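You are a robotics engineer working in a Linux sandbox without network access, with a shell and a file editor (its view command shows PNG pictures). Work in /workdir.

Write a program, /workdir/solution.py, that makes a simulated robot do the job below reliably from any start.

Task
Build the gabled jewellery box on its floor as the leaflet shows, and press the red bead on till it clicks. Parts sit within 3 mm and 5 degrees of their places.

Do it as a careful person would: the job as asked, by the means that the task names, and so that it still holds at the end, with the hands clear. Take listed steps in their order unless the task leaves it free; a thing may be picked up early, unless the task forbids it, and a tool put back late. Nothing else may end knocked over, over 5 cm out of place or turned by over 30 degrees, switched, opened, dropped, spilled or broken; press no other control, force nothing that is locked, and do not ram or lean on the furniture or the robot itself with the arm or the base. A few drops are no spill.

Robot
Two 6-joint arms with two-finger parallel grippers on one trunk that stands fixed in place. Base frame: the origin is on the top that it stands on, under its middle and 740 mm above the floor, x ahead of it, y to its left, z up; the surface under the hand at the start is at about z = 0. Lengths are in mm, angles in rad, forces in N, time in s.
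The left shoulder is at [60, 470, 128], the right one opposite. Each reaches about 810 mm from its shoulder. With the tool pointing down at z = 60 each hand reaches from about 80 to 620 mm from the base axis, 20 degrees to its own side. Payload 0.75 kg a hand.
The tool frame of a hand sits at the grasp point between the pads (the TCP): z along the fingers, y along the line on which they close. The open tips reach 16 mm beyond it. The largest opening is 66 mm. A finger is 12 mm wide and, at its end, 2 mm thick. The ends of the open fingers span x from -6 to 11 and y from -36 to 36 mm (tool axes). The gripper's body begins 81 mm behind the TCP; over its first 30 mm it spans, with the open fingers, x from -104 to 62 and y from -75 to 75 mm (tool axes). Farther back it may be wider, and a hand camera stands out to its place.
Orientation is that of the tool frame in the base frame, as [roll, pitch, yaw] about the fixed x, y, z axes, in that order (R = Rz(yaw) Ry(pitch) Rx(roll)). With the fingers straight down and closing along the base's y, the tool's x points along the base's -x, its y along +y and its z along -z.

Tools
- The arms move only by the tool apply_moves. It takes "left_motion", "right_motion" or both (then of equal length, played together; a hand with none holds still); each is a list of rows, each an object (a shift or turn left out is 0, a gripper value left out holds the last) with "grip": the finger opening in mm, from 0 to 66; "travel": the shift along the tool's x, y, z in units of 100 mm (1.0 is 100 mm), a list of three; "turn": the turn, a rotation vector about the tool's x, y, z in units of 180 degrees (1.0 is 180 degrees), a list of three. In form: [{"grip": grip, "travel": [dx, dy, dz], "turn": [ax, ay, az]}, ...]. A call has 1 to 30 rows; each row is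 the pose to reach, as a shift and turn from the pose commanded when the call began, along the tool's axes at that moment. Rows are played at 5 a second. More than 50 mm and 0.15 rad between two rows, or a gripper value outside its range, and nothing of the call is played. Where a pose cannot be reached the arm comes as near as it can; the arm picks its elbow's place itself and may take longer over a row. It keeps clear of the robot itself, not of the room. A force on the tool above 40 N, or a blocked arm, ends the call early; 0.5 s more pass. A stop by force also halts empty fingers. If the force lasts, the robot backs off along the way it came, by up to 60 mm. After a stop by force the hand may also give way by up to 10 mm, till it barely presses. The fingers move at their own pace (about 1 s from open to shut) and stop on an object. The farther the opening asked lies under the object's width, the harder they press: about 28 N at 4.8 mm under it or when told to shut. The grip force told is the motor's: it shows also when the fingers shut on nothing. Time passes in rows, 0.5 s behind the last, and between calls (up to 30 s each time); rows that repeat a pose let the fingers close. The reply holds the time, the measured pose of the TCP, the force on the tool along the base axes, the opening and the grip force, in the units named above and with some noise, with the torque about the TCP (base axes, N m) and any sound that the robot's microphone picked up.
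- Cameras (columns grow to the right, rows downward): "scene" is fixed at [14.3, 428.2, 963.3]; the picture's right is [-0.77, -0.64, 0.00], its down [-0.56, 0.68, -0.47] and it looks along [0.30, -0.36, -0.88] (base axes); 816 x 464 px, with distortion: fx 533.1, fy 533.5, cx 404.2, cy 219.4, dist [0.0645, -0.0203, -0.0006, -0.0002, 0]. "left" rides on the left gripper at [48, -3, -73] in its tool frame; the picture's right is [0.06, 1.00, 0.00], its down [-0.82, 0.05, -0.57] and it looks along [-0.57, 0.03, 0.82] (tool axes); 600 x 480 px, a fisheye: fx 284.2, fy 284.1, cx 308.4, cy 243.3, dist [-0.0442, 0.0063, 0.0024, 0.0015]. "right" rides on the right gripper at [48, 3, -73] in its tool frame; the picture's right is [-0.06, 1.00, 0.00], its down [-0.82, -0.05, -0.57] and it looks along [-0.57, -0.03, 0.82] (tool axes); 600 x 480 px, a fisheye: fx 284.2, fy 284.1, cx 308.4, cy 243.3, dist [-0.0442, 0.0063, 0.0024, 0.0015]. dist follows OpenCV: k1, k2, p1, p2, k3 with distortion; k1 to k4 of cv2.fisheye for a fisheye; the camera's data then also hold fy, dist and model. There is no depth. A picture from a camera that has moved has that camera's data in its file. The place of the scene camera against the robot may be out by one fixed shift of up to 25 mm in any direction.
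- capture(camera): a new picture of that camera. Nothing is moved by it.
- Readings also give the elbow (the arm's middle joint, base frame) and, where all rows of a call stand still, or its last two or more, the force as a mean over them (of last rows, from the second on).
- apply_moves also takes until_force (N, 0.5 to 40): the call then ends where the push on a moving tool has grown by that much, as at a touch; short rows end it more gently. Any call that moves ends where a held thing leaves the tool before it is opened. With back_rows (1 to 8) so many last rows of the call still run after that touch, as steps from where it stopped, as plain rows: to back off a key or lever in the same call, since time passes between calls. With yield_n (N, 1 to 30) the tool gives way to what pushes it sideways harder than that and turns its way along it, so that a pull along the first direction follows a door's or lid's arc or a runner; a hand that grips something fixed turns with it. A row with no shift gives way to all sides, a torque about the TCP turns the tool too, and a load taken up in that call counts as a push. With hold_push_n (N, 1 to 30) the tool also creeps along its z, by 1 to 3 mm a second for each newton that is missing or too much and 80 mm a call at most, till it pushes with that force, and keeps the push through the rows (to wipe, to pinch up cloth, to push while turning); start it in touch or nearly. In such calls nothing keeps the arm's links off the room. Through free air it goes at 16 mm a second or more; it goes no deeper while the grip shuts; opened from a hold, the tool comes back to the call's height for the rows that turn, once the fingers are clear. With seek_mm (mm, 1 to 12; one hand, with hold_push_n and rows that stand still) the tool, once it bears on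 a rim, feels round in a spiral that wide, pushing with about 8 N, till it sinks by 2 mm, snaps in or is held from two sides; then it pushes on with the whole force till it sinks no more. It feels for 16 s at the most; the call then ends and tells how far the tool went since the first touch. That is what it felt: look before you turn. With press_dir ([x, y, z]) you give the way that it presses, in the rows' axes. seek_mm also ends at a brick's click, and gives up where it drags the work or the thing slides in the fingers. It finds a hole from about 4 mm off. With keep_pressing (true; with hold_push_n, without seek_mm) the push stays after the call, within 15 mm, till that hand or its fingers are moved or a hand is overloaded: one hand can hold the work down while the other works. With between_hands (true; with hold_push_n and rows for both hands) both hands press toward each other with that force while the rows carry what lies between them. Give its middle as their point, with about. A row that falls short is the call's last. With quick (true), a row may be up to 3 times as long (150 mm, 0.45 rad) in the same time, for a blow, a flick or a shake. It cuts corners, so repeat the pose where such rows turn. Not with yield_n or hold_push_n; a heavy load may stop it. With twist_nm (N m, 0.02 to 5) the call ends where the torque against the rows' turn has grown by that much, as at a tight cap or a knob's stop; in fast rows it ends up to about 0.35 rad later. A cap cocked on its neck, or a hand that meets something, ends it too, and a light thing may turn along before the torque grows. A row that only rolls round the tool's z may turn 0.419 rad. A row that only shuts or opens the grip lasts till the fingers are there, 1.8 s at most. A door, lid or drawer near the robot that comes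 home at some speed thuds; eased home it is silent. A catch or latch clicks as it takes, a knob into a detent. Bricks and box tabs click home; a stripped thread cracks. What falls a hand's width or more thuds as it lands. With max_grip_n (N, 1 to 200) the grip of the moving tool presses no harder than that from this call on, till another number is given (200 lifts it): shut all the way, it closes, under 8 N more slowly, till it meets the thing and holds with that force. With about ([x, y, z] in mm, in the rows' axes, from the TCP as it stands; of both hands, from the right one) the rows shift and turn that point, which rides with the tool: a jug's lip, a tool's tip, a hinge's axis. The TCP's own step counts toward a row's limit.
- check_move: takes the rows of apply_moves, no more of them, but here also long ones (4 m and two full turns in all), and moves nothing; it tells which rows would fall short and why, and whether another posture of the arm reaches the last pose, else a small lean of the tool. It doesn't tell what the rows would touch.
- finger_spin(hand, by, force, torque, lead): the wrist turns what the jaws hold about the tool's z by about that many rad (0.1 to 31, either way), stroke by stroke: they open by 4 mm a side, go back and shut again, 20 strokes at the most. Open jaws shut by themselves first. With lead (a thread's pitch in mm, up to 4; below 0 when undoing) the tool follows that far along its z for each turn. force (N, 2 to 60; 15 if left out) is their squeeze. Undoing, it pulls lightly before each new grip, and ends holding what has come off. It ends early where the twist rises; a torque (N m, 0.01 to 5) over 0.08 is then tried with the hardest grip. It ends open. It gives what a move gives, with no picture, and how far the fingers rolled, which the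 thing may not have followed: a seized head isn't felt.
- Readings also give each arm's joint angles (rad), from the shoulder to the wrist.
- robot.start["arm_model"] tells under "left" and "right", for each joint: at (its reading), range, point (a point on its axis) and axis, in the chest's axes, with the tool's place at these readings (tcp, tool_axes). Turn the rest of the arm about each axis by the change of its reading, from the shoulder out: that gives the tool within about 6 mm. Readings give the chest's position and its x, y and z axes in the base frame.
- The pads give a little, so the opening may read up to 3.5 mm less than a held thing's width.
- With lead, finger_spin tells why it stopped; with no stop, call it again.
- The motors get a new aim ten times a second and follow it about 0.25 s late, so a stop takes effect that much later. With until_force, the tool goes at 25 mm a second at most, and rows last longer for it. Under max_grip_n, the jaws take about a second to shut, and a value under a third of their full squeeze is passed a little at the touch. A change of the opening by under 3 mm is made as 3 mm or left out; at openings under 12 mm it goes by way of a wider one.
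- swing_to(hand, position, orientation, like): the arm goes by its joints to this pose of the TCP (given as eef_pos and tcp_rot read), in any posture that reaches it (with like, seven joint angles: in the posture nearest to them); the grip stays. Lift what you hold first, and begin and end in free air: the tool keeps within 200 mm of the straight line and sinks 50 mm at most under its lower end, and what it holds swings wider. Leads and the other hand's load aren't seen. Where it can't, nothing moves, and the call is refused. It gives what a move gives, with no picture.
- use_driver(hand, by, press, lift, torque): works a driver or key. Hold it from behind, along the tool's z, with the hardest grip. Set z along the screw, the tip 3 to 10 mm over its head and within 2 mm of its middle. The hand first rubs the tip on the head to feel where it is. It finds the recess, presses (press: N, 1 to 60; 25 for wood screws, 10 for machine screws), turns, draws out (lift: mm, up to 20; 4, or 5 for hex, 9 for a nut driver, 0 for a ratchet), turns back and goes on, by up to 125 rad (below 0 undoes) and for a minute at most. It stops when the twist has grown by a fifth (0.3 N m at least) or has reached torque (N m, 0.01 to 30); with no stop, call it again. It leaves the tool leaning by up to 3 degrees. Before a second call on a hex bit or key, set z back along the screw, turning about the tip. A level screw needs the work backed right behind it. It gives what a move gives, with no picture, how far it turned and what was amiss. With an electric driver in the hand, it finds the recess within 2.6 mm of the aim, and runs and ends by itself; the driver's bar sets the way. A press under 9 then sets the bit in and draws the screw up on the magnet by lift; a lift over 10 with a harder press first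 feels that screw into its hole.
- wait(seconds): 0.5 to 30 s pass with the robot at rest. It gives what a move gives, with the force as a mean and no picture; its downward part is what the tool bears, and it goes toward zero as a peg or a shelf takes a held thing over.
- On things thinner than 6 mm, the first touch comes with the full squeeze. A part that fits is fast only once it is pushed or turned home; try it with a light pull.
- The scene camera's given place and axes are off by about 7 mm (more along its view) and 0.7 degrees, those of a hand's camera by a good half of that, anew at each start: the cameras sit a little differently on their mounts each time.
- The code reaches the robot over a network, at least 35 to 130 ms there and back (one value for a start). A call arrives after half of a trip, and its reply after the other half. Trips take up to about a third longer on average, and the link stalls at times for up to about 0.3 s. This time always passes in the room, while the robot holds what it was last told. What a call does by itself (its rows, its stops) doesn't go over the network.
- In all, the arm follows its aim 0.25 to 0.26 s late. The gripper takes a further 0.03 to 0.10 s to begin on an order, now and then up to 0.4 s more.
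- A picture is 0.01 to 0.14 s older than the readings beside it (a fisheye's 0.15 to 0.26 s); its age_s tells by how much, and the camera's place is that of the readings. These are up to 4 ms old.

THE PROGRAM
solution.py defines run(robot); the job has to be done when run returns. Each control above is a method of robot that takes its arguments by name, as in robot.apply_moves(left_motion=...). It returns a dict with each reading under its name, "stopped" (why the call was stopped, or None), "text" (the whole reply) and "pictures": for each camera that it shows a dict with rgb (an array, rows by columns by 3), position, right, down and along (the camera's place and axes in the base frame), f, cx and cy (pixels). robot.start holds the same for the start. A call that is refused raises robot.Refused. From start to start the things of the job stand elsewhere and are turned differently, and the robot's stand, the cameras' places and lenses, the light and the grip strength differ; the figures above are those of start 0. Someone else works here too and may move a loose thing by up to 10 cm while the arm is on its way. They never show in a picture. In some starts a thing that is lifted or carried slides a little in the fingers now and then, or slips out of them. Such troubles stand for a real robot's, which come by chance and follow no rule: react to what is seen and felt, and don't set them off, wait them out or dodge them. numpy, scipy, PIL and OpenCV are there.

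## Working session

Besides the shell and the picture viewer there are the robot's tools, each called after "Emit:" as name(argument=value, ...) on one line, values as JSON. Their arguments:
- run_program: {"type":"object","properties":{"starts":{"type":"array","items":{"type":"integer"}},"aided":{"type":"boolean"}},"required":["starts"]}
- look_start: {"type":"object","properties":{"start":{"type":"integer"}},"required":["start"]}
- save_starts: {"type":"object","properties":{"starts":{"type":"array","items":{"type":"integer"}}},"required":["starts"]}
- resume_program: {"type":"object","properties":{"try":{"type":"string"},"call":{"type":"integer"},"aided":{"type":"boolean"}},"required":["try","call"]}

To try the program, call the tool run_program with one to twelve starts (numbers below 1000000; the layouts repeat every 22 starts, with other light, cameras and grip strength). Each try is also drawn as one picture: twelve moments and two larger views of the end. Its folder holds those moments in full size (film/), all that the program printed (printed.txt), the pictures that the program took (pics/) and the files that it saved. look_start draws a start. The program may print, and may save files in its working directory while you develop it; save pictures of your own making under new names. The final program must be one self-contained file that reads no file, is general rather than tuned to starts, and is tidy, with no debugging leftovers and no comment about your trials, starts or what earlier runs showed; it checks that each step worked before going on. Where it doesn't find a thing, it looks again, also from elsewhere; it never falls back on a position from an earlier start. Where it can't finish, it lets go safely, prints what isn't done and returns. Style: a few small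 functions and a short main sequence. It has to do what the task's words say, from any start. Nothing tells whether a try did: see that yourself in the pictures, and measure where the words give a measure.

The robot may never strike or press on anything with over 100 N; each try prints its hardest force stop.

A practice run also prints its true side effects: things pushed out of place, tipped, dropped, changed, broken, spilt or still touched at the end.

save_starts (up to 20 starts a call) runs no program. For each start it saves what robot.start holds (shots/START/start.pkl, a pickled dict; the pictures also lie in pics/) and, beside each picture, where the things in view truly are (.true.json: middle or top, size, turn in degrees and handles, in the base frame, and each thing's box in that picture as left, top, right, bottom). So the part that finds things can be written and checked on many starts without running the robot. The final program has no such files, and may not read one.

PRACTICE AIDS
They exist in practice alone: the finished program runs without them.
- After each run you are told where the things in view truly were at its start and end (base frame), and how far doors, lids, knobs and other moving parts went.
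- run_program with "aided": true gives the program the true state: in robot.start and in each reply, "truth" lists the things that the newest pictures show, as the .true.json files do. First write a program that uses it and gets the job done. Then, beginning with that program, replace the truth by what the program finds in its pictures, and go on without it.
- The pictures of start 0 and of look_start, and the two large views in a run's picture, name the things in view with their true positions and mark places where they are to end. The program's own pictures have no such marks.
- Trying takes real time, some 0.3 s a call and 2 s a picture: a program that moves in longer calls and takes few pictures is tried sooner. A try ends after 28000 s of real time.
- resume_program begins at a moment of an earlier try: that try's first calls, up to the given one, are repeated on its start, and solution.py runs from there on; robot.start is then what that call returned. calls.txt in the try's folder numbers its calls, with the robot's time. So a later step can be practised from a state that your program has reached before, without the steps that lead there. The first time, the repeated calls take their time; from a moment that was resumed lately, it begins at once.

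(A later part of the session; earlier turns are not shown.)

```bash
cd /workdir && cat src/10_geom.py src/20_kit.py
```

```text
"""Builds the gabled jewellery box and presses its bead on.

The world frame is that of the kit: its origin lies on the table under the middle of the box's floor.
Each arm calibrates itself against the kit, and each part is measured in the fingers by both hand
cameras before it is put in. Lengths are in mm, angles in rad unless they are named degrees.
"""
import contextlib
import functools
import itertools

import cv2
import numpy as np
from numpy.linalg import inv, norm
from scipy.ndimage import gaussian_filter
from scipy.optimize import least_squares
from scipy.sparse.csgraph import dijkstra
from scipy.spatial import ConvexHull, cKDTree
from scipy.spatial.transform import Rotation

X, Y, Z = np.eye(3)
SIGNS = (-1, 1)
RANDOM = np.random.default_rng(0)


# ---------------------------------------------------------------- poses

def pose(R=np.eye(3), p=(0., 0., 0.)):
    R, p = np.asarray(R), np.asarray(p)
    T = np.zeros(np.broadcast_shapes(R.shape[:-2], p.shape[:-1]) + (4, 4))
    T[..., :3, :3], T[..., :3, 3], T[..., 3, 3] = R, p, 1
    return T


def shifted(T, d):
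    return pose(p=d) @ T


def spin(vector):
    vector = np.array(vector, float)
    return Rotation.from_rotvec(vector.reshape(-1, 3)).as_matrix().reshape(vector.shape + (3,))


def turn(axis, degrees):
    angle, cross = np.radians(degrees)[..., None, None], np.cross(np.eye(3), axis)
    return np.eye(3) + np.sin(angle) * cross + (1 - np.cos(angle)) * (cross @ cross)


def twist(x):
    """The pose for a shift and a rotation vector."""
    x = np.asarray(x, float)
    return pose(spin(x[..., 3:]), x[..., :3])


def untwist(T):
    vector = Rotation.from_matrix(T[..., :3, :3].reshape(-1, 3, 3)).as_rotvec()
    return np.concatenate([T[..., :3, 3], vector.reshape(T.shape[:-2] + (3,))], -1)


def apply(T, points):
    return points @ np.swapaxes(T[..., :3, :3], -1, -2) + T[..., None, :3, 3]


def unit(v):
    return v / (norm(v, axis=-1, keepdims=True) + 1e-12)


def thinned(points, spacing):
    return points[np.unique((points / spacing).round(), axis=0, return_index=True)[1]]


def farthest_first(points, count):
    """Indices of some points, each as far as can be from those before it."""
    order, gaps = [], np.full(len(points), np.inf)
    for _ in range(count):
        order.append(gaps.argmax())
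        gaps = np.minimum(gaps, norm(points - points[order[-1]], axis=1))
    return order


def gap_between(A, B):
    """Distance and angle in degrees between two poses."""
    x = untwist(inv(A) @ B)
    return norm(x[..., :3], axis=-1), np.degrees(norm(x[..., 3:], axis=-1))


def between(A, B, shares):
    """Poses along the straight way from A to B."""
    x = np.multiply.outer(shares, untwist(inv(A) @ B))
    return A @ twist(x)


def pointing(azimuth, tilt):
    """A tool's axes, tilted from straight down toward an azimuth, with its camera underneath (degrees)."""
    return turn(Z, azimuth) @ turn(Y, -np.asarray(tilt)) @ np.diag([-1., 1., -1.])


# ---------------------------------------------------------------- shapes

MATERIALS = {'table': [(170, 172, 170), (170, 172, 170)], 'blue': [(84, 100, 114), (50, 42, 34)],
             'brown': [(138, 90, 60), (48, 25, 14)], 'pale': [(215, 188, 145), (118, 86, 52)],
             'red': [(165, 66, 56), (88, 30, 27)], 'dark': [(28, 22, 19), (10, 7, 6)],
             'felt': [(52, 13, 12), (40, 10, 9)], 'pine': [(170, 142, 112), (76, 62, 46)],
             'band': [(195, 135, 100), (108, 56, 31)], 'ivory': [(238, 228, 198), (170, 148, 110)],
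             'ruby': [(135, 36, 33), (105, 27, 25)],
             'paper': [(170, 172, 170), (170, 172, 170)], 'ignored': [(35, 35, 33), (35, 35, 33)],
             'glare': [(190, 70, 65), (70, 16, 15)]}
KIND = {name: i for i, name in enumerate(MATERIALS)}
TOP_COLOURS, SIDE_COLOURS = np.swapaxes(np.array(list(MATERIALS.values()), float), 0, 1)


def shade(kind, normal):
    """The colour that a material shows on a face with this normal."""
    up = np.clip(normal[..., 2:], 0, 1)
    return up * TOP_COLOURS[kind] + (1 - up) * SIDE_COLOURS[kind]


def block(*spans):
    """Corners of a block; a single number stands for a span from minus to plus that much."""
    return np.array(list(itertools.product(*[(-a, a) if np.isscalar(a) else a for a in spans])), float)


def lathe(*rings, sides=16):
    a = np.arange(sides) * 2 * np.pi / sides
    return np.vstack([np.c_[r * np.cos(a), r * np.sin(a), np.full(sides, z)] for r, z in rings])


def join(*corners):
    return np.vstack(corners)


class Shape:
    """A union of convex solids, each given as (material, corners)."""

    def __init__(self, solids, spacing=2.5):
        self.corners = np.vstack([corners for _, corners in solids])
        self.low, self.high = self.corners.min(0), self.corners.max(0)
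        planes, kinds, edges, self.first, done = [], [], [], [], 0
        for material, corners in solids:
            faces = ConvexHull(corners).equations
            faces = faces[np.unique(faces.round(4) + 0., axis=0, return_index=True)[1]]
            on = np.abs(corners @ faces[:, :3].T + faces[:, 3]) < 1e-3
            for i, j in itertools.combinations(range(len(corners)), 2):
                shared = np.flatnonzero(on[i] & on[j])
                if len(shared) == 2:
                    edges.append((done + i, done + j, *(len(planes) + shared)))
            self.first.append(len(planes))
            done += len(corners)
            kinds += [KIND[material]] * len(faces)
            planes += list(faces)
        self.planes, self.kinds, self.edges = np.array(planes), np.array(kinds), np.array(edges)
        self.solid = np.searchsorted(self.first, np.arange(len(planes)), 'right') - 1
        self.points, self.faces = self.skin(solids, spacing)
        self.spread = farthest_first(self.points, 200)
        self.centred, self.material = pose(p=-(self.low + self.high) / 2), np.bincount(self.kinds[self.faces]).argmax()

    def skin(self, solids, spacing):
        """Points spread evenly over the outer surface, and the faces that they lie on."""
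        points, faces = [], []
        for f, plane in enumerate(self.planes):
            corners = solids[self.solid[f]][1]
            rim = corners[np.abs(corners @ plane[:3] + plane[3]) < 1e-3]
            centre = rim.mean(0)
            axes = np.linalg.svd(rim - centre)[2][:2]
            flat = (rim - centre) @ axes.T
            steps = [np.linspace(a + 0.2, b - 0.2, int((b - a) / spacing) + 2) for a, b in zip(flat.min(0), flat.max(0))]
            grid = np.stack(np.meshgrid(*steps), -1).reshape(-1, 2) @ axes + centre
            own = self.planes[self.solid == self.solid[f]]
            grid = grid[(grid @ own[:, :3].T + own[:, 3]).max(1) < 0.01]
            grid = grid[self.depth(grid + 0.05 * plane[:3]) < 0]
            points.append(grid)
            faces += [f] * len(grid)
        return np.vstack(points), np.array(faces)

    def depth(self, points):
        """How deep points lie inside; negative outside."""
        heights = self.planes[:, :3] @ points.T + self.planes[:, 3:]
        return -np.maximum.reduceat(heights, self.first).min(0)

    def cast(self, origin, rays):
        """Distance and face at which rays from one point first meet the shape."""
        distance, face = np.full(len(rays), np.inf), np.zeros(len(rays), int)
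        with np.errstate(divide='ignore', invalid='ignore'):
            a, b = (self.low - origin) / rays, (self.high - origin) / rays
            near = np.flatnonzero(np.maximum(np.minimum(a, b).max(1), 0) < np.maximum(a, b).min(1))
            if len(near):
                slope = self.planes[:, :3] @ rays[near].T
                t = -(self.planes[:, :3] @ origin + self.planes[:, 3])[:, None] / slope
                entries = np.where(slope < 0, t, -np.inf)
                enter = np.maximum.reduceat(entries, self.first)
                leave = np.minimum.reduceat(np.where(slope >= 0, t, np.inf), self.first)
                enter = np.where((enter < leave) & (enter > 0), enter, np.inf)
                distance[near] = enter.min(0)
                face[near] = np.where(self.solid[:, None] == enter.argmin(0), entries, -np.inf).argmax(0)
        return distance, face


class Part:
    def __init__(self, kind, shape, T):
        self.kind, self.shape, self.T = kind, shape, T

    def points(self):
        return apply(self.T, self.shape.points)

    def middle(self):
        return (self.T @ inv(self.shape.centred))[:3, 3]


# ---------------------------------------------------------------- the kit

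BOARD_TOP, FLOOR_TOP, FRAME_FOOT = 12., 28., 104.
BOARD_X, BOARD_Y = (-165, 135), (-420, 420)
CORNERS = [(i * 41., j * 80.) for j in SIGNS for i in (1, -1)]
HOLDERS = {'post': [(x, 382) for x in (-79, -21, 37, 95)],
           'long wall': [(-75, -205), (-133, -205)],
           'short wall': [(-75, -352), (-133, -352)],
           'gable': [(-5, -352), (70, -352)]}


def board_solids():
    solids = [('blue', block(BOARD_X, BOARD_Y, (0, BOARD_TOP))), ('brown', block(56, 95, (12, FLOOR_TOP)))]
    solids += [('dark', block(5, 5, (27, 28.02)) + [x, y, 0]) for x, y in CORNERS]
    for s in SIGNS:
        solids += [('pine', block((s * 56.5, s * 65.5), 66.5, (12, 20))),
                   ('pine', block(39.4, (s * 95.5, s * 104.5), (12, 20)))]
    sizes = {'post': (11, 11), 'long wall': (8.8, 60), 'short wall': (8.8, 28.4), 'gable': (8.8, 21.4)}
    for kind, places in HOLDERS.items():
        solids += [('pine', block(*sizes[kind], (12, 23)) + [x, y, 0]) for x, y in places]
    return solids


def post_solids():
    """The origin lies under the shoulder; the grooves face -x and +y."""
    z = (0, 76)
    body = [block((-4, 8), (-8, 4), z), block((-8, -4), (-8, -3.25), z), block((3.25, 8), (4, 8), z),
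            block((-8, -3.25), (3.25, 8), z)]
    return [('brown', corners) for corners in body] + [
        ('dark', block((-4.02, -3), 3.25, (0.1, 75.9))), ('dark', block(3.25, (3, 4.02), (0.1, 75.9))),
        ('pale', lathe((3, 76), (3, 82), (2, 83))),
        ('pale', join(block(4.4, 4.4, (-10, 0)), block(3.4, 3.4, (-11,))))]


def frame_solids():
    solids = [('brown', block(57, 95, (0, 8))), ('pale', block(8, 59, (8, 24)))]
    solids += [('dark', block(4, 4, (7, 8.02)) + [x, y, 0]) for x, y in CORNERS]
    for s in SIGNS:
        solids += [('brown', block((s * 57, s * 51.7), 95, (8, 14.6))),
                   ('dark', block(16, (s * 59, s * 65), (7, 8.02))),
                   ('pale', block(12, (s * 65, s * 71), (8, 17)))]
        solids += [('brown', block((s * 51.7, s * 42), (e * 89, e * 95), (8, 14.6))) for e in SIGNS]
    return solids


def wall_solids(half):
    return [('pale', block(2.5, half, (0, 75)))] + [('band', block(2.52, half - 0.1, z)) for z in ((0.1, 5.5), (69.7, 74.9))]


def gable_solids():
    """The origin lies under the shoulder."""
    def plate(half, eave):
        return np.array([(s * half, y, z) for s in SIGNS for y, z in
                         [(43.5, 0), (43.5, eave), (3, 40.5 + eave), (-3, 40.5 + eave), (-43.5, eave), (-43.5, 0)]])
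    return [('band', plate(2.5, 4.2)), ('pale', plate(2.52, 0.2)),
            ('pale', lathe((2.45, 44), (2.45, 57.3), (1.8, 58.3))), ('pale', block(2.5, 15, (-6.7, 0)))]


def panel_solids():
    """The eave, and the dormer's window, lie toward -x."""
    dormer = np.array([(x, y, z) for y in (-11, 11) for x, z in [(-17, 5), (22.7, 5), (2.9, 25)]])
    window = np.array([(x + d, y, x + 22.3) for x in (-12, -2) for y in (-6, 6) for d in (0, 1)])
    return [('red', block(31, 88, (0, 5))), ('pale', dormer), ('dark', window)]


def insert_solids():
    solids = [('felt', block(36, 70, (0.1, 3))), ('brown', block(3.5, 66.7, (3, 52)))]
    for s in SIGNS:
        solids += [('pale', block((s * 37, s * 33.2), 70.5, (0, 26))),
                   ('pale', block(33.2, (s * 70.5, s * 66.7), (0, 26)))]
    return solids


def beam_solids():
    return [('brown', block(8.5, 88, (0, 10.6))), ('ivory', lathe((2.5, 10.6), (2.5, 20), (1.8, 21)))] + [
        ('dark', block(3, 3, (-0.02, 10.62)) + [0, s * 62, 0]) for s in SIGNS]


def bead_solids():
    """The glossy top shows glare rather than its colour."""
    return [('ruby', lathe((6, 0), (8, 2.4), (8, 12), (4.9, 15.4), sides=24)), ('glare', lathe((4.9, 15.4), (4.4, 16)))]


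SHAPES = {'board': Shape(board_solids(), 4), 'post': Shape(post_solids()), 'frame': Shape(frame_solids()),
          'long wall': Shape(wall_solids(75)), 'short wall': Shape(wall_solids(36)),
          'gable': Shape(gable_solids()), 'panel': Shape(panel_solids()), 'insert': Shape(insert_solids()),
          'beam': Shape(beam_solids()), 'bead': Shape(bead_solids(), 1.5),
          'leaflet': Shape([('paper', join(block((0, 150), 212, (0,)), block((150,), 212, (268,))))], 9)}
UNDERSIDES = {'post': [X, -X, Y, -Y], 'long wall': [X], 'short wall': [X], 'gable': [X], 'insert': [-Z, X, Y],
              'frame': [-Z, Z], 'panel': [-Z, (0.58, 0, 0.81), (-0.51, 0, 0.86)], 'beam': [-Z, X, Z], 'bead': [-Z, X]}
QUARTERS = pose(turn(Z, np.arange(0, 360, 90)))
TWINS = {'panel': QUARTERS[2:3], 'beam': [pose(turn(Y, 180), 10.6 * Z)],
         'short wall': [pose(turn(X, 90), (0, 37.5, 37.5))],
         'post': [*QUARTERS[1:], *pose(turn(X, 180), 76 * Z) @ QUARTERS]}
STEADY = ('insert', 'frame', 'panel', 'beam', 'bead')
PLATES = ('long wall', 'short wall', 'gable')


def attitudes(kind):
    """Turns that leave a part lying steadily on a level top."""
    return [Rotation.align_vectors([-Z], [down])[0].as_matrix() for down in UNDERSIDES[kind]]


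def at(x, y, z, degrees=0):
    return pose(turn(Z, degrees), (x, y, z))


def new_part(kind, T):
    return Part(kind, SHAPES[kind], T)


def ground(points):
    """Height of the table, the board or the floor under points."""
    x, y = points[..., 0], points[..., 1]
    on_board = (BOARD_X[0] < x) & (x < BOARD_X[1]) & (BOARD_Y[0] < y) & (y < BOARD_Y[1])
    return np.where((abs(x) < 56) & (abs(y) < 95), FLOOR_TOP, BOARD_TOP * on_board)


def standing_parts():
    """The board, the leaflet, and the parts that stand in the board's holders."""
    heights = {'post': 24, 'long wall': 12, 'short wall': 12, 'gable': 18.7}
    held = [new_part(kind, at(x, y, heights[kind])) for kind, places in HOLDERS.items() for x, y in places]
    return [new_part('board', pose()), new_part('leaflet', at(155, 0, 0))] + held


# ---------------------------------------------------------------- the gripper

FINGER = Shape([('ignored', join(block((-3.5, 8), (0, 3), (16,)), block((-23, 33), (2.5, 28), (-58,)))),
                ('ignored', block((-24, 33), (2.5, 36), (-85, -58)))], 4)
PALM = Shape([('ignored', block((-30, 32), 72, (-120, -81))), ('ignored', block((-104, -30), 26, (-135, -81))),
              ('ignored', block((32, 62), 11, (-100, -76))), ('ignored', block(32, 32, (-230, -120)))], 8)


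def hand_parts(tool, gap):
    return [Part('robot', FINGER, tool @ pose(np.diag([1., s, 1.]), (0, s * gap / 2, 0))) for s in SIGNS] + [
        Part('robot', PALM, tool)]


# ---------------------------------------------------------------- the leaflet

SEATS = {'post': [(0, 0, 78)], 'frame': [(0, -62, 8), (0, 62, 8)], 'gable': [(0, 0, 58)], 'beam': [(0, 0, 21)]}
PLAY = {'post': (0.4, 0.4, 0.2, 0.003, 0.003, 0.03), 'frame': (1, 1, 0.3, 0.004, 0.004, 0.012),
        'gable': (0.8, 0.8, 0.3, 0.005, 0.02, 0.015), 'beam': (1.5, 1.5, 1, 0.01, 0.04, 0.02)}
FITS = {'post': (4, -11, 1, 6), 'long wall': (75, 0, 0.6, 0), 'short wall': (36, 0, 0.6, 0), 'insert': (70, 0, 0.9, 0),
        'frame': (80, 0, 0.9, 5), 'gable': (15, -6.7, 0.8, 6), 'panel': (88, 0, 1, 0), 'beam': (62, 0, 0.7, 5),
        'bead': (3, 0, 0.8, 5)}


class Step:
    """One part's place. It enters from depth above it, between or onto the parts of the supporting steps."""

    def __init__(self, kind, T, depth, supports=(), turns=(0, 180)):
        self.kind, self.depth, self.supports, self.part, self.seat = kind, depth, supports, None, None
        self.goals = np.array([T @ at(0, 0, 0, degrees) for degrees in turns])
        if kind.endswith('wall'):
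            self.goals = np.vstack([self.goals, self.goals @ pose(turn(X, 180), 75 * Z)])
        half, level, self.slack, self.stir = FITS[kind]
        self.foot = apply(T, np.array([(0, s * half, level) for s in SIGNS]))
        self.efforts = self.searches = self.misfits = 0

    def props(self):
        """The supporting parts, each with its pose at rest and the spread of that pose."""
        return {step.part: (step.seat, PLAY[step.kind]) for step in self.supports}

    def misses(self, part, T):
        """The ways from the two ends of a part's foot to where they lie in pose T."""
        foot = apply(inv(self.nearest_goal(T)), self.foot)
        return apply(T, foot) - apply(part.T, foot)

    def offset(self):
        """The level shift and turn by which the supports' seats lie off their places."""
        if not self.supports:
            return pose()
        seats = [(np.array(SEATS[step.kind], float), step) for step in self.supports]
        wanted = np.vstack([apply(step.nearest_goal(step.part.T), points) for points, step in seats]) @ [1, 1j, 0]
        found = np.vstack([apply(step.part.T, points) for points, step in seats]) @ [1, 1j, 0]
        angle = np.angle(np.vdot(wanted - wanted.mean(), found - found.mean()))
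        shift = found.mean() - wanted.mean() * np.exp(1j * angle)
        return at(shift.real, shift.imag, 0, np.degrees(angle))

    def nearest_goal(self, T):
        return self.goals[gap_between(T, self.goals)[1].argmin()]

    def goals_for(self, part):
        return self.nearest_goal(part.T)[None] if self.has_entered(part) else self.goals

    def place(self, part):
        """Where a part belongs on the supports as they stand."""
        return self.offset() @ self.nearest_goal(part.T)

    def is_over(self, part, aside, above):
        """Whether a part is no farther than this from its way in, and no higher than this over the entry."""
        misses = self.misses(part, self.place(part))
        upright = gap_between(part.T, self.place(part))[1] < 20
        return upright and norm(misses[:, :2], axis=1).max() < aside and -misses[:, 2].min() < self.depth + above

    def has_entered(self, part):
        return self.is_over(part, 4, -2.2)


def instructions():
    posts = [Step('post', at(x, y, FLOOR_TOP, degrees), 11, turns=[0])
             for (x, y), degrees in zip(CORNERS, (0, -90, 90, 180))]
    walls = [Step('long wall', at(x, 0, FLOOR_TOP), 76, posts[k::2]) for k, x in enumerate((41, -41))]
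    walls += [Step('short wall', at(0, y, FLOOR_TOP, 90), 76, posts[k:k + 2]) for k, y in ((2, 80), (0, -80))]
    insert = Step('insert', at(0, 0, FLOOR_TOP), 83, posts)
    frame = Step('frame', at(0, 0, FRAME_FOOT), 8, posts)
    gables = [Step('gable', at(0, y, FRAME_FOOT + 8, 90), 17, [frame]) for y in (62, -62)]
    slope = pose(turn(Y, -45), (-25.3, 0, FRAME_FOOT + 29.9))
    panels = [Step('panel', at(0, 0, 0, degrees) @ slope, 8, [frame], [0]) for degrees in (180, 0)]
    beam = Step('beam', at(0, 0, FRAME_FOOT + 55.9), 9.5, gables)
    bead = Step('bead', at(0, 0, FRAME_FOOT + 67.9), 9, [beam], range(0, 360, 30))
    return posts + walls + [insert, frame] + gables + panels + [beam, bead]
```

```bash
cd /workdir && cat src/40_arm.py; cat dev/hook.py dev/x_drop.py dev/t16.py dev/t15.py
```

```text
# ---------------------------------------------------------------- the arms

UPPER_ARM, FOREARM, HAND, BEND = 305.85, 300., 199.7, 0.196
LOWEST = np.array([-2.9, -1.7, 0.1, -2.9, 0.05, -2.9])
HIGHEST = np.array([2.9, 1.17, 3.0, 2.9, 2.1, 2.9])
STIFFNESS = 1000. * np.array([82, 250, 250, 58, 105, 12])
RUN_UP = np.array([(-2, 4, 20), (-5, 11, 28), (-5, 11, 28), (-3, 6, 20), (-1, 1.5, 13), (0, 0, 8), (0, 0, 7), (0, 0, 7),
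                   (0, 0, 3.5), (0, 0, 0)])
SLEEVE = lathe(*[(38, z) for z in range(-30, 340, 20)], sides=10)
CALIBRATION_SPREAD = np.array([80, 80, 6, 0.03, 0.03, 0.2] + [0.05] * 6 + [4, 4, 4, 0.008, 0.008, 0.008])


def chain(q):
    """Elbow, wrist and tool pose, seen from the shoulder."""
    angle = np.moveaxis(np.degrees(q), -1, 0)
    waist = turn(Z, angle[0])
    forearm = waist @ turn(Y, angle[1] + angle[2])
    R = forearm @ turn(Z, angle[3]) @ turn(Y, angle[4]) @ turn(Z, angle[5])
    elbow = (waist @ turn(Y, angle[1] + np.degrees(BEND)))[..., 2] * UPPER_ARM
    wrist = elbow + forearm[..., 2] * FOREARM
    return elbow, wrist, pose(R, wrist + R[..., 2] * HAND)


def solve_chain(T):
    """Joint angles for tool poses seen from the shoulder."""
    wrist = T[..., :3, 3] - HAND * T[..., :3, 2]
    span = norm(wrist, axis=-1)
    fold = np.arccos(np.clip((span ** 2 - UPPER_ARM ** 2 - FOREARM ** 2) / (2 * UPPER_ARM * FOREARM), -1, 1))
    lean = np.arccos(wrist[..., 2] / span) - np.arctan2(FOREARM * np.sin(fold), UPPER_ARM + FOREARM * np.cos(fold))
    waist = np.arctan2(wrist[..., 1], wrist[..., 0])
    W = np.swapaxes(turn(Z, np.degrees(waist)) @ turn(Y, np.degrees(lean + fold)), -1, -2) @ T[..., :3, :3]
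    return np.stack([waist, lean - BEND, fold + BEND, np.arctan2(W[..., 1, 2], W[..., 0, 2]),
                     np.arccos(np.clip(W[..., 2, 2], -1, 1)), np.arctan2(W[..., 2, 1], -W[..., 2, 0])], -1)


def sag_and_friction(q):
    """How far the motors' aim has to lie beyond q for the arm's weight, and to make a joint move."""
    elbow, wrist, tool = chain(q)
    load = norm((elbow + wrist + 0.5 * tool[:3, 3])[:2]) / 1000
    return np.radians([(0, -1.4 * load, -0.6, 0, -0.1, 0), (0.3, 0.15 + 0.7 * load, 0.5, 0.2, 0.2, 0.2)])


def droop(q, heading):
    sag, friction = sag_and_friction(q)
    return sag + friction * heading


def give(q, force):
    """How far the motors' aim has to lie beyond q for the tool to push with a force."""
    slopes = (chain(q + 1e-5 * np.eye(6))[2] - chain(q)[2])[:, :3, 3] / 1e-5
    return slopes @ force / STIFFNESS


class Trouble(Exception):
    """A part of the work did not go as planned."""


class Arm:
    """One arm. Its readings differ from the truth by a calibration that it learns from its own pictures."""

    def __init__(self, robot, side):
        self.robot, self.side, self.sign = robot, side, 1 if side == 'left' else -1
        self.shoulder = pose(p=(60, 470 * self.sign, 128))
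        self.mirror = np.array([-self.sign, 1, 1, -self.sign, 1, -self.sign])
        self.heading, self.bias, self.pushing, self.clicked = np.zeros(6), 0, False, False
        self.read(robot.start)
        self.aim = self.q
        self.mount = inv(self.shoulder @ chain(self.q)[2]) @ picture_pose(robot.start['pictures'][side])
        self.errors, self.sightings = np.zeros(18), []
        self.load, self.grasp, self.opening, self.setbacks = None, None, 66, 0

    def read(self, reply):
        R = Rotation.from_euler('xyz', reply[self.side + '_tcp_rot']).as_matrix()
        self.q = solve_chain(inv(self.shoulder) @ pose(R, reply[self.side + '_eef_pos']))
        self.gap, self.force = reply[self.side + '_finger_gap'], np.array(reply[self.side + '_wrist_force'])
        self.clicked |= any(sound in reply.get('text', '') for sound in ('click', 'snap'))
        return reply

    def moved(self, reply, aim):
        """Takes note of a motion's reply; a call that is cut short leaves the aim where the tool is."""
        self.read(reply)
        self.aim = aim
        if reply['stopped'] or 'out of reach' in reply['text']:
            self.aim, self.heading, self.pushing = self.q, np.zeros(6), False
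            raise Trouble(reply['stopped'] or f'the {self.side} arm fell short')
        return reply

    def root(self, errors=None):
        return pose(p=(-350, 70, 0)) @ self.shoulder @ twist((self.errors if errors is None else errors)[:6])

    def tool(self, q=None, errors=None):
        errors = self.errors if errors is None else errors
        return self.root(errors) @ chain((self.q if q is None else q) + errors[6:12])[2]

    def camera(self, q=None, errors=None):
        errors = self.errors if errors is None else errors
        return self.tool(q, errors) @ self.mount @ twist(errors[12:])

    def joints(self, T):
        return solve_chain(inv(self.root()) @ T) - self.errors[6:12]

    def learn(self, view):
        """Refits the calibration with the camera's pose that a view has given."""
        variance = inv(view.information + np.diag([1e-3] * 3 + [10] * 3)) + np.diag([0.15] * 3 + [3e-6] * 3)
        self.sightings.append((view.q, inv(view.T), np.linalg.cholesky(inv(variance)).T))
        q, seen, weights = (np.array(column) for column in zip(*self.sightings))

        def misfit(errors):
            miss = np.einsum('nij,nj->ni', weights, untwist(seen @ self.camera(q, errors)))
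            miss /= (1 + (miss * miss).sum(1, keepdims=True) / 20) ** 0.25
            return np.r_[miss.ravel(), errors / CALIBRATION_SPREAD]
        self.errors = least_squares(misfit, self.errors, x_scale=CALIBRATION_SPREAD, max_nfev=8).x

    def strain(self, q):
        """0 for an easy posture, growing toward full stretch, the joints' ends and a straight wrist; inf beyond."""
        span = (UPPER_ARM + FOREARM) * np.cos((q[..., 2] + min(self.errors[8], 0) - BEND) / 2)
        room = np.minimum(q - LOWEST, HIGHEST - q).min(-1)
        shares = np.stack([(span - 540) / 58, 1 - room / 0.25, (0.65 - q[..., 4]) / 0.4])
        return np.where(shares.max(0) < 1, (np.maximum(shares, 0) ** 2).sum(0), np.inf)

    def postures(self, T, rise=0):
        """The joint angles for tool poses, and the strain of moving between them and poses higher by rise."""
        q, raised = self.joints(T), self.joints(shifted(T, rise * Z))
        return q, np.where(np.abs(raised - q).max(-1) < 1, np.maximum(self.strain(q), self.strain(raised)), np.inf)

    def swing(self, q):
        """Goes straight through joint space to q, in halves where the whole way is refused."""
        heading = np.clip(self.heading + (q - self.q) / 0.01, -1, 1)
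        aim = q + droop(q, heading)
        T = self.shoulder @ chain(aim)[2]
        try:
            reply = self.robot.swing_to(hand=self.side, position=T[:3, 3].tolist(),
                                        orientation=Rotation.from_matrix(T[:3, :3]).as_euler('xyz').tolist(),
                                        like=np.insert(aim * self.mirror, 2, 0).tolist())
        except self.robot.Refused as refusal:
            if np.abs(q - self.q).max() < 0.3:
                raise Trouble(f'the {self.side} arm cannot swing on: {refusal}') from None
            self.swing((self.q + q) / 2)
            return self.swing(q)
        self.heading = heading
        self.moved(reply, aim)

    def play(self, aims):
        """Leads the motors' aim through these joint angles, in rows that are short enough."""
        path = [self.aim]
        for aim in aims:
            distance, angle = gap_between(chain(path[-1])[2], chain(aim)[2])
            self.heading = np.clip(self.heading + (aim - path[-1]) / sag_and_friction(aim)[1], -1, 1)
            path += list(np.linspace(path[-1], aim, int(max(distance / 35, angle / 6)) + 2)[1:])
        for k in range(1, len(path), 30):
            steps = untwist(inv(chain(self.aim)[2]) @ chain(np.array(path[k:k + 30]))[2])
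            rows = [{'travel': (x[:3] / 100).tolist(), 'turn': (x[3:] / np.pi).tolist()} for x in steps]
            self.moved(self.send(rows), path[k:k + 30][-1])

    def send(self, rows):
        try:
            return self.robot.apply_moves(**{self.side + '_motion': rows})
        except self.robot.Refused as refusal:
            raise Trouble(f'the {self.side} arm cannot move on: {refusal}') from None

    def follow(self, poses, pushes=0):
        """Goes through poses, allowing for sag and friction, and for the forces with which the tool is to push."""
        last, heading, aims = self.q, self.heading, []
        if not self.pushing:
            self.bias = self.aim - last - droop(last, heading)
        for q, push in zip(self.joints(poses), np.broadcast_to(pushes, (len(poses), 3))):
            heading = np.clip(heading + (q - last) / 0.003, -1, 1)
            aims.append(q + droop(q, heading) + self.bias + give(q, push))
            last = q
        self.pushing = np.any(push)
        self.play(aims)

    def slide(self, T, push=0):
        """Goes along a straight line to T."""
        distance, angle = gap_between(self.tool(), T)
        count = int(min(max(distance / 15, angle / 4) + 1, 30))
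        self.follow(between(self.tool(), T, np.arange(1, count + 1) / count), push)

    def back_off(self, way):
        self.slide(shifted(self.tool(), way))

    def aim_for(self, T):
        """The motors' aim for a pose nearby, if sag and friction stay as they are."""
        return self.aim + self.joints(T) - self.q

    def aim_along(self, way):
        """The motors' aim that shifts the tool, and does not turn it."""
        shift = chain(self.joints(shifted(self.tool(), way)))[2] - chain(self.q)[2]
        return solve_chain(shifted(chain(self.aim)[2], shift[..., :3, 3]))

    def outward(self):
        return unit((self.tool() - self.root())[:3, 3] * [1, 1, 0])

    def around(self, aim, offsets):
        """Aims at offsets from an aim, which are given outward from the shoulder, across, and up."""
        T = chain(aim)[2]
        out = unit(T[:3, 3] * [1, 1, 0])
        return solve_chain(shifted(T, offsets @ np.array([out, np.cross(Z, out), Z])))

    def come_down(self, aim):
        """Backs off, up and aside, and comes in to an aim, so that the joints' friction acts alike each time."""
        self.play([self.aim_along(12 * Z), *self.around(aim, RUN_UP)])

    def sink(self, way):
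        self.play(self.aim_along(np.outer((0.3, 0.6, 0.85, 1), way)))

    def stir(self, way, radius):
        """Goes round in a spiral about an aim that is shifted by way; a part that has caught on a rim slips in."""
        radii, angles = radius * np.r_[np.linspace(0.4, 1, 9), np.linspace(1, 0, 17)], np.arange(26) * np.pi / 3
        self.play(self.around(self.aim_along(way), np.c_[radii * np.sin(angles), radii * np.cos(angles), 0 * radii]))

    def bear(self, force):
        """Lets the blocked tool bear straight down with this force."""
        change = give(self.q, (self.force - force * Z) * [0.5, 0.5, 1])
        self.play(self.aim + np.outer((0.25, 0.5, 0.75, 1), change))
        self.rest()
        sag, friction = sag_and_friction(self.q)
        self.heading = np.clip((self.aim - self.q - sag) / friction, -1, 1)

    def grip(self, opening):
        self.read(self.send([{'grip': float(opening)}]))

    def rest(self, seconds=0.5):
        self.heading = 0.85 * self.heading
        return self.read(self.robot.wait(seconds=seconds))

    def look(self, other, spread=(1, 0.004)):
        picture = self.robot.capture(camera=self.side)['pictures'][self.side]
        view = View(picture, self.camera(), spread, self.hand() + other.hand())
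        view.q, view.arm = self.q, self
        return view

    def hand(self):
        return hand_parts(self.tool(), self.gap)

    def forearm(self, q):
        """Points on a sleeve round the forearm."""
        elbow, wrist, _ = chain(q + self.errors[6:12])
        axis = unit(wrist - elbow)
        side = unit(np.cross(axis, Z))
        return apply(self.root() @ pose(np.c_[side, np.cross(axis, side), axis], elbow), SLEEVE)


# ================================================================ development hooks
import pickle, time, os, sys, traceback
np.set_printoptions(precision=2, suppress=True, linewidth=220)
DEV = dict(n=0, t=0, k=0, log=[]); TRUTH = []
LOG = open('log.txt', 'w')
def say(*a):
    print('%4d %5.0f' % (DEV['n'], DEV['t']), *a, file=LOG, flush=True)
def fmt(x, d=1): return '[' + ' '.join('%.*f' % (d, v) for v in x) + ']'
def dpose(A, B):
    """B against A in world axes"""
    return fmt(B[:3, 3] - A[:3, 3]) + fmt(np.degrees(Rotation.from_matrix(B[:3, :3] @ A[:3, :3].T).as_rotvec()))
class Spy:
    def __init__(s, robot): s._r = robot; s.start = robot.start; s.Refused = robot.Refused
    def __getattr__(s, name):
        f = getattr(s._r, name)
        def call(**kw):
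            try: r = f(**kw)
            except Exception as e:
                say('REFUSED', name, e); raise
            DEV['n'] += 1; DEV['t'] = r.get('t', DEV['t'])
            extra = [l for l in r['text'].split('\n') if not any(l.startswith(p) for p in ('t:', 'left_', 'right_', 'chest'))]
            if name != 'capture' and (r['stopped'] or any(w in l for l in extra for w in ('reach', 'sound', 'heard', 'click', 'thud', 'left the', 'short', 'touch', 'slid', 'push'))): say('   >>', name, r['stopped'], ' | '.join(extra)[:400])
            if r.get('truth'): DEV['truth'] = r['truth']; TRUTH.append((DEV['n'], r['truth']))
            return r
        return call
def wrap(cls, name, after=None, before=None):
    f = getattr(cls, name)
    def g(*a, **k):
        b = before(*a, **k) if before else None
        r = f(*a, **k)
        if after: after(r, b, *a, **k)
        return r
    setattr(cls, name, g)
def keep(tag, views, parts):
    DEV['k'] += 1
    rec = dict(tag=tag, n=DEV['n'], parts=[(p.kind, p.T) for p in parts], views=[dict(rgb=cv2.imencode('.png', v.rgb.astype(np.uint8))[1], focus=v.focus, centre=v.centre, lens=v.lens, T=v.T, expected=v.expected, spread=v.spread, size=v.size, side=v.arm.side, q=v.q,
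          hands=[(h.shape is PALM, h.T) for h in v.hands], edges={k: v.edges[k] for k in ('found', 'good', 'owner') if k in v.edges} if hasattr(v, 'edges') else {}) for v in views])
    return rec
_locate = Workshop.locate
def locate(self, part, views, frame, spread, supports={}):
    T0 = part.T; before = [(p.kind, p.T) for p in self.parts]; q = -1
    try:
        q = _locate(self, part, views, frame, spread, supports); return q
    finally:
        rec = keep('locate', views, self.parts); rec.update(part=self.parts.index(part), before=before, frame=frame, spread=spread, supports=[self.parts.index(p) for p in supports], props=list(supports.values()), fixed=[self.parts.index(p) for p in self.fixed])
        pickle.dump(rec, open('v%03d.pkl' % DEV['k'], 'wb'))
        step = DEV.get('step'); G = step.goals[gap_between(part.T, step.goals)[1].argmin()] if step else part.T
        near = step and step.kind == part.kind and norm((G - part.T)[:2, 3]) < 40
        say('  v%03d %s q%.2f' % (DEV['k'], part.kind, q), 'd%.1f/%.1f' % gap_between(T0, part.T), ('OFF ' + fmt(-step.misses(part, step.offset() @ G).mean(0) - step.depth * Z) + dpose(G, part.T).split(']')[1] + ']') if near else '', ' '.join('%.2f/%.1f' % (v.match, gap_between(v.expected, v.T)[0]) for v in views))
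Workshop.locate = locate
def _slid(r, b, arm, T, *a, **k): say('    slide', arm.side[0], 'miss', dpose(T, arm.tool()), 'F', fmt(arm.force, 0), 'gap %.1f' % arm.gap)
def _shifted(r, b, arm, way, *a, **k): say('    shift', arm.side[0], fmt(way), 'miss', dpose(shifted(b, way), arm.tool()), 'F', fmt(arm.force, 0))
wrap(Arm, 'follow', lambda r, b, arm, P, *a: _slid(r, b, arm, P[-1])); wrap(Arm, 'stir', lambda r, b, arm, d, rad: say('    stir', fmt(d), 'F', fmt(arm.force, 0))); wrap(Arm, 'sink', lambda r, b, arm, d: say('    sink', fmt(d), 'F', fmt(arm.force, 0)))
wrap(Arm, 'grip', lambda r, b, arm, o: say('    grip', arm.side[0], o, 'gap %.1f' % arm.gap, 'moved', dpose(b, arm.tool())), lambda arm, o: arm.tool())
def _describe(T):
    z = T[:3, 2]; return 'az%.0f t%.0f' % (np.degrees(np.arctan2(z[1], z[0])), np.degrees(np.arccos(min(1, -z[2]))))
def _plan(self, p, step):
    g = p.grasp
    say('PLAN', p.purpose, p.part.kind, p.arm.side, 'from', 'hand' if p.arm.load else 'OTHER' if self.holder() else fmt(p.part.middle(), 0) + ' ' + _describe(p.part.T @ g.start), 'pad', fmt(apply(g.held, PAD[None])[0], 0), 'SCOOP %.0f' % gap_between(g.start, g.held)[1] if g.opening == SCOOP else '',
        '' if p.goal is None else '-> ' + fmt(new_part(p.part.kind, p.goal).middle(), 0) + ' ' + _describe(p.goal @ g.held), 'cost %.2f' % p.cost, 'cpu %.0f' % time.process_time())
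wrap(Workshop, 'carry_out', None, _plan)
wrap(Workshop, 'examine', lambda r, b, self, arm, step: say('EXAMINED pad', fmt(apply(arm.grasp, PAD[None])[0], 0), 'change %.1f/%.1f' % gap_between(b @ pose(p=PAD), arm.grasp @ pose(p=PAD))), lambda self, arm, step: arm.grasp)
wrap(Workshop, 'watch', lambda r, b, self, arm, *a: say('  watch', fmt(self.other(arm).camera()[:3, 3], 0), _describe(self.other(arm).tool())))
def _found(r, b, self, views):
    pickle.dump(dict(keep('survey', views, self.parts), truth=TRUTH[-14:], fixed=[self.parts.index(p) for p in self.fixed], before=[(p.kind, p.T) for p in b]), open('survey%03d.pkl' % DEV['k'], 'wb'))
    say('found', DEV['k'], ' '.join('%s%s%s' % (p.kind, fmt(p.middle(), 0), fmt(p.T[2, :3])) for p in self.parts if p not in b), 'missing', self.missing(), 'cpu %.0f' % time.process_time())
wrap(Arm, 'bear', lambda r, b, arm, f: say('    bear', f, 'F', fmt(arm.force, 0), 'moved', dpose(b, arm.tool()), 'gap %.1f' % arm.gap, arm.clicked), lambda arm, f: arm.tool())
_search = search
def search(kind, evidence, spots):
    part, q = _search(kind, evidence, spots)
    if len(evidence.views) < 5:
        pickle.dump(dict(keep('inspect', evidence.views, evidence.parts + [part]), part=len(evidence.parts), truth=TRUTH[-3:]), open('v%03d.pkl' % DEV['k'], 'wb'))
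        say('  v%03d INSPECT' % DEV['k'], kind, 'q%.2f' % q, fmt(part.middle()), 'up', fmt(part.T[2, :3], 2), 'gain', fmt([evidence.gain(new_part(kind, part.T @ T)) for T in [pose(), *TWINS.get(kind, ())]], 0), 'cpu %.0f' % time.process_time())
    return part, q
wrap(Workshop, 'find_missing', _found, lambda self, views: list(self.parts))
def _stop(t):
    if STOP and not 'left the tool' in str(t): raise RuntimeError(t)
wrap(Workshop, 'recover', None, lambda self, t, step: (say('TROUBLE', repr(t)[:100], ' <- '.join(f.name for f in traceback.extract_tb(t.__traceback__)[::-1] if f.name not in ('g', 'build', 'work_on')), fmt(self.arms[0].tool()[:3, 3], 0), fmt(self.arms[1].tool()[:3, 3], 0)), _stop(t)))
def snapshot(shop, steps, k, name=None):
    ix = lambda p: None if p not in shop.parts else shop.parts.index(p)
    pickle.dump(dict(n=DEV['n'], k=k, parts=[(p.kind, p.T) for p in shop.parts], fixed=[ix(p) for p in shop.fixed], steps=[ix(s.part) for s in steps], seats=[s.seat for s in steps], unsure=[ix(p) for p in shop.unsure if p in shop.parts],
                     arms=[{a: ix(v) if a == 'load' else v for a, v in arm.__dict__.items() if a != 'robot'} for arm in shop.arms]), open(name or 'state%02d.pkl' % k, 'wb'))
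    if not name: say('STEP', k, steps[k].kind if k < len(steps) else 'end')
def restore(robot, path):
    s = pickle.load(open(path, 'rb')); shop = Workshop.__new__(Workshop); shop.arms = []
    shop.parts = [new_part(*p) for p in s['parts']]; shop.fixed = [shop.parts[i] for i in s['fixed']]; shop.strays = set()
    shop.unsure = {shop.parts[i] for i in s['unsure']} if 'unsure' in s else {p for p in shop.parts if p not in shop.fixed and p.kind in ('insert', 'panel', 'beam', 'bead')}
    for d in s['arms']:
        arm = Arm.__new__(Arm); arm.__dict__.update(dict(clicked=False, pushing=False, opening=66, setbacks=0, bias=0), **d); arm.robot = robot; arm.mirror = np.array([-arm.sign, 1, 1, -arm.sign, 1, -arm.sign]); shop.arms.append(arm)
        arm.load = None if arm.load is None else shop.parts[arm.load]
    steps = instructions()
    for step, i in zip(steps, s['steps']): step.part = None if i is None else shop.parts[i]
    for k, step in enumerate(steps): step.seat = s['seats'][k] if 'seats' in s else step.part and step.part.T
    DEV['n'] = s['n']
    return shop, steps
class Enough(Exception): pass
def _work(self, step):
    k = DEV['steps'].index(step)
    if k >= LAST: snapshot(self, DEV['steps'], k); raise Enough
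    if DEV.get('step') is not step: snapshot(self, DEV['steps'], k); DEV['step'] = step
    elif step.efforts > 3: snapshot(self, DEV['steps'], k, 'act%04d.pkl' % DEV['n'])
    if step.efforts > MOST: raise Enough
wrap(Workshop, 'work_on', None, _work)
wrap(Workshop, 'calibrate', lambda views, b, self: say('calibrated', ['%.2f' % v.match for v in views], 'cpu %.0f' % time.process_time()))
_build, _run = build, run
def build(shop, steps):
    DEV['steps'] = steps; _build(shop, steps); snapshot(shop, steps, len(steps))
def failed(e): say(' <- '.join('%s:%d' % (f.name, f.lineno) for f in traceback.extract_tb(e.__traceback__)[::-1]), repr(e)); print('FAILED', DEV['n'], repr(e))
def run(robot):
    robot = Spy(robot)
    try:
        if RESUME: build(*restore(robot, RESUME))
        else: _run(robot)
        print('calls', DEV['n'], DEV['t'])
    except Exception as e: failed(e)

# ---- practice: let parts fall on their way, then recover them up to the hover
class Ready(Exception): pass
def drop_on_way(shop, plan, step, rng):
    arm = plan.arm; home = DEV['home']; hover = shifted(plan.goal, (step.depth + HOVER) * Z)
    qs = np.linspace(arm.joints(home @ arm.grasp), arm.joints(hover @ arm.grasp), 21)
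    for _ in range(30):
        q = qs[rng.integers(3, 17)]; q = arm.joints(shifted(arm.tool(q), rng.uniform((-25, -25, 10), (25, 25, 50))))
        if arm.strain(q) < np.inf and shop.room(arm).clearance_at(q, shop.bulk(arm)) > 15 and shop.route(arm, q): break
    shop.travel(arm, q); say('DROP at', fmt(arm.load.middle(), 0)); arm.grip(40); raise Trouble('left the tool (practice)')
def run(robot):
    robot = Spy(robot); rng = np.random.default_rng(SEED + int(abs(robot.start['right_eef_pos'][0]) * 10))
    try:
        if RESUME: shop, steps = restore(robot, RESUME)
        else: shop, steps = Workshop(robot), instructions(); shop.find_missing(shop.calibrate())
        DEV['steps'] = steps
        for k, drops in DROPS:
            step = steps[k]; step.supports = (); state = dict(left=drops); step.efforts = step.searches = 0; DEV['home'] = None
            keep_parts = [p for p in shop.parts if p.kind == step.kind and p not in shop.fixed]
            def carry_out(plan, step):
                if DEV['home'] is None: DEV['home'] = shifted(plan.part.T, 60 * Z); DEV['place'] = plan.part.T; DEV['others'] = [p for p in keep_parts if p is not plan.part]; shop.fixed += DEV['others']
                Workshop.carry_out(shop, plan, step)
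            def put_in(plan, step):
                shop.park(shop.other(plan.arm))
                if state['left'] < drops: say('RECOVERED', step.kind, 'efforts', step.efforts); print('ok', step.kind, step.efforts, end='; ')
                if state['left'] == 0: raise Ready
                state['left'] -= 1; step.efforts = step.searches = 0; drop_on_way(shop, plan, step, rng)
            shop.put_in, shop.carry_out = put_in, carry_out
            try: _build(shop, [step])
            except Ready: pass
            except (Enough, Trouble) as e: say('GAVE UP', step.kind); print('gave up', step.kind, end='; ')
            if shop.holder():
                arm = shop.holder(); part = arm.load
                try: shop.travel(arm, shop.posture(arm, (-60, 720, 160), 100, 0))
                except Trouble as t: say(t)
                arm.grip(40); arm.load = None; shop.parts.remove(part); shop.park(arm)
            if DEV['home'] is not None:
                for p in DEV['others']: shop.fixed.remove(p)
            COUNTS[step.kind] = sum(p.kind == step.kind for p in shop.parts)
    except Exception as e: failed(e)
"""plan-only recovery: t16.py RUN STEP N"""
from t15 import *
rng=np.random.default_rng(int(sys.argv[4]) if len(sys.argv)>4 else 0); k=int(sys.argv[2]); V=len(sys.argv)>5
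LASTQ=[]; _r=Room.route
def route(self,goal,load):
    r=_r(self,goal,load); a=self.arm
    if r is None: LASTQ.append([(q.round(2),[round(t.query(P)[0].min()) for P in (apply(a.tool(q),load),a.forearm(q)) for t in (self.things,self.robot,self.own_base)]) for q in (a.q,goal)])
    return r
Room.route=route
def lay(shop,part):
    room=Room(shop.arms[0],shop.without(part))
    while True:
        A=attitudes(part.kind); R=turn(Z,rng.uniform(0,360))@A[rng.integers(len(A))]
        if part.kind in PLATES and rng.random()<.5: R=turn(X,180)@R
        lo,hi=(-330,0) if part.kind in PLATES else (-250,350)
        T=pose(R,(rng.uniform(-200,90),rng.uniform(lo,hi),0))@pose(p=-(part.shape.low+part.shape.high)/2); P=apply(T,part.shape.points); g=ground(P)
        if np.ptp(g)>0 or g.max()>12: continue
        T=shifted(T,(g-P[:,2]).max()*Z); P=apply(T,part.shape.points); P=P[P[:,2]>g.max()+3]
        if room.things.query(P)[0].min()>2.6: return T
for trial in range(int(sys.argv[3])):
    shop,steps=shop_of(sys.argv[1],k); step=steps[k]
    for a in shop.arms: a.q=shop.posture(a,*PARK); a.gap=66; a.swing=lambda q,a=a: setattr(a,'q',q)
    part=[p for p in shop.parts if p.kind==step.kind and p not in shop.fixed][0]; part.T=lay(shop,part); t=time.time(); out=[]
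    line=f'{part.kind} {part.middle().round()} up {part.T[2,:3].round(1)}:'
    try:
      for it in range(7):
        p=shop.plan(step,[part]); out.append(show(p,shop) if V else p.purpose+('H' if p.meeting is not None else 'S' if p.grasp.opening==SCOOP else '')+p.arm.side[0]+' %.1f'%p.cost); arm,giver=p.arm,shop.holder()
        if not arm.load:
            shop.park(arm if giver else shop.other(arm))
            if giver: shop.travel(giver,giver.joints(p.meeting@giver.grasp))
            T=part.T@p.grasp.start; way=-T[:3,2] if giver else way_out(T); arm.gap=p.grasp.opening; shop.travel(arm,arm.joints(shifted(T,LIFT*way)))
            if p.purpose=='drag': part.T=p.goal; arm.q=arm.joints(shifted(p.goal@p.grasp.held,LIFT*Z)); continue
            arm.load,arm.grasp,arm.gap,arm.opening=part,p.grasp.held,p.grasp.width,p.grasp.width+SLACK
            arm.q=arm.joints(T if giver else shifted(T,(LIFT+30*(p.grasp.opening==SCOOP))*Z)); part.T=arm.tool()@inv(arm.grasp)
            if giver: giver.load=None; giver.q=giver.joints(giver.tool()@pose(p=-LIFT*Z))
        shop.park(shop.other(arm))
        if p.purpose=='seat': shop.travel(arm,arm.joints(shifted(p.goal,(step.depth+HOVER)*Z)@arm.grasp)); break
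        if p.purpose=="put down": shop.travel(arm,arm.joints(shifted(p.goal,LIFT*Z)@arm.grasp)); arm.load=None; part.T=p.goal
        else: shop.travel(arm,arm.joints(meeting_places(shop.room(arm),part,arm.grasp,40)[0][0]@arm.grasp))
    except Trouble as e: import traceback; out.append('!! '+str(e)+str([f.lineno for f in traceback.extract_tb(e.__traceback__)][:1])); pickle.dump(LASTQ,open('/tmp/q.pkl','wb')); print(LASTQ[-1:])
    print(line,(' | ' if not V else '\n    ').join(out),'%.0fs'%(time.time()-t),flush=True)
from st import *
import importlib.util
def shop_of(run,k,name=None):
    s = pickle.load(open(folder(run)+'/'+(name or 'state%02d.pkl'%k), 'rb')); shop = Workshop.__new__(Workshop); shop.arms = []
    shop.parts = [new_part(*p) for p in s['parts']]; shop.fixed = [shop.parts[i] for i in s['fixed']]; shop.unsure=set(); shop.strays=set()
    for d in s['arms']:
        arm = Arm.__new__(Arm); arm.__dict__.update(dict(opening=66,setbacks=0),**d); shop.arms.append(arm); arm.load=None if arm.load is None else shop.parts[arm.load]
    steps = instructions()
    for j,(step, i) in enumerate(zip(steps, s['steps'])):
        step.part = None if i is None else shop.parts[i]; step.seat = s['seats'][j] if 'seats' in s else step.part and step.part.T
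    return shop,steps
def show(p,shop):
    g=p.grasp
    return f"{p.purpose} {p.arm.side} from {'hand' if p.arm.load else 'OTHER' if shop.holder() else describe(p.part.T@g.start)} pad {apply(g.held,PAD[None])[0].round()} {'SCOOP %.0f'%gap_between(g.start,g.held)[1] if g.opening==SCOOP else ''} "+('' if p.goal is None else f"-> {new_part(p.part.kind,p.goal).middle().round()} {describe(p.goal@g.held)}")+f" c{p.cost:.2f}"
if __name__=='__main__':
    for kind in PINCHES:
        t=time.time(); print(kind,len(usual_grasps(kind)),len(all_grasps(kind)),len(scoops(kind)),'%.1fs'%(time.time()-t))
    for k in range(16):
        shop,steps=shop_of(sys.argv[1],k); step=steps[k]; t=time.time()
        parts=[p for p in shop.parts if p.kind==step.kind and p not in shop.fixed]
        p=shop.plan(step,parts); t=time.time()-t
        can=[direct_plan([Holds(Room(a,shop.without(p.part)),p.part,usual_grasps(step.kind))],step.goals,step.depth+HOVER) for a in shop.arms]
        print(k,step.kind,show(p,shop),'%.1fs'%t,['%.1f'%c.cost if c else '-' for c in can])
```

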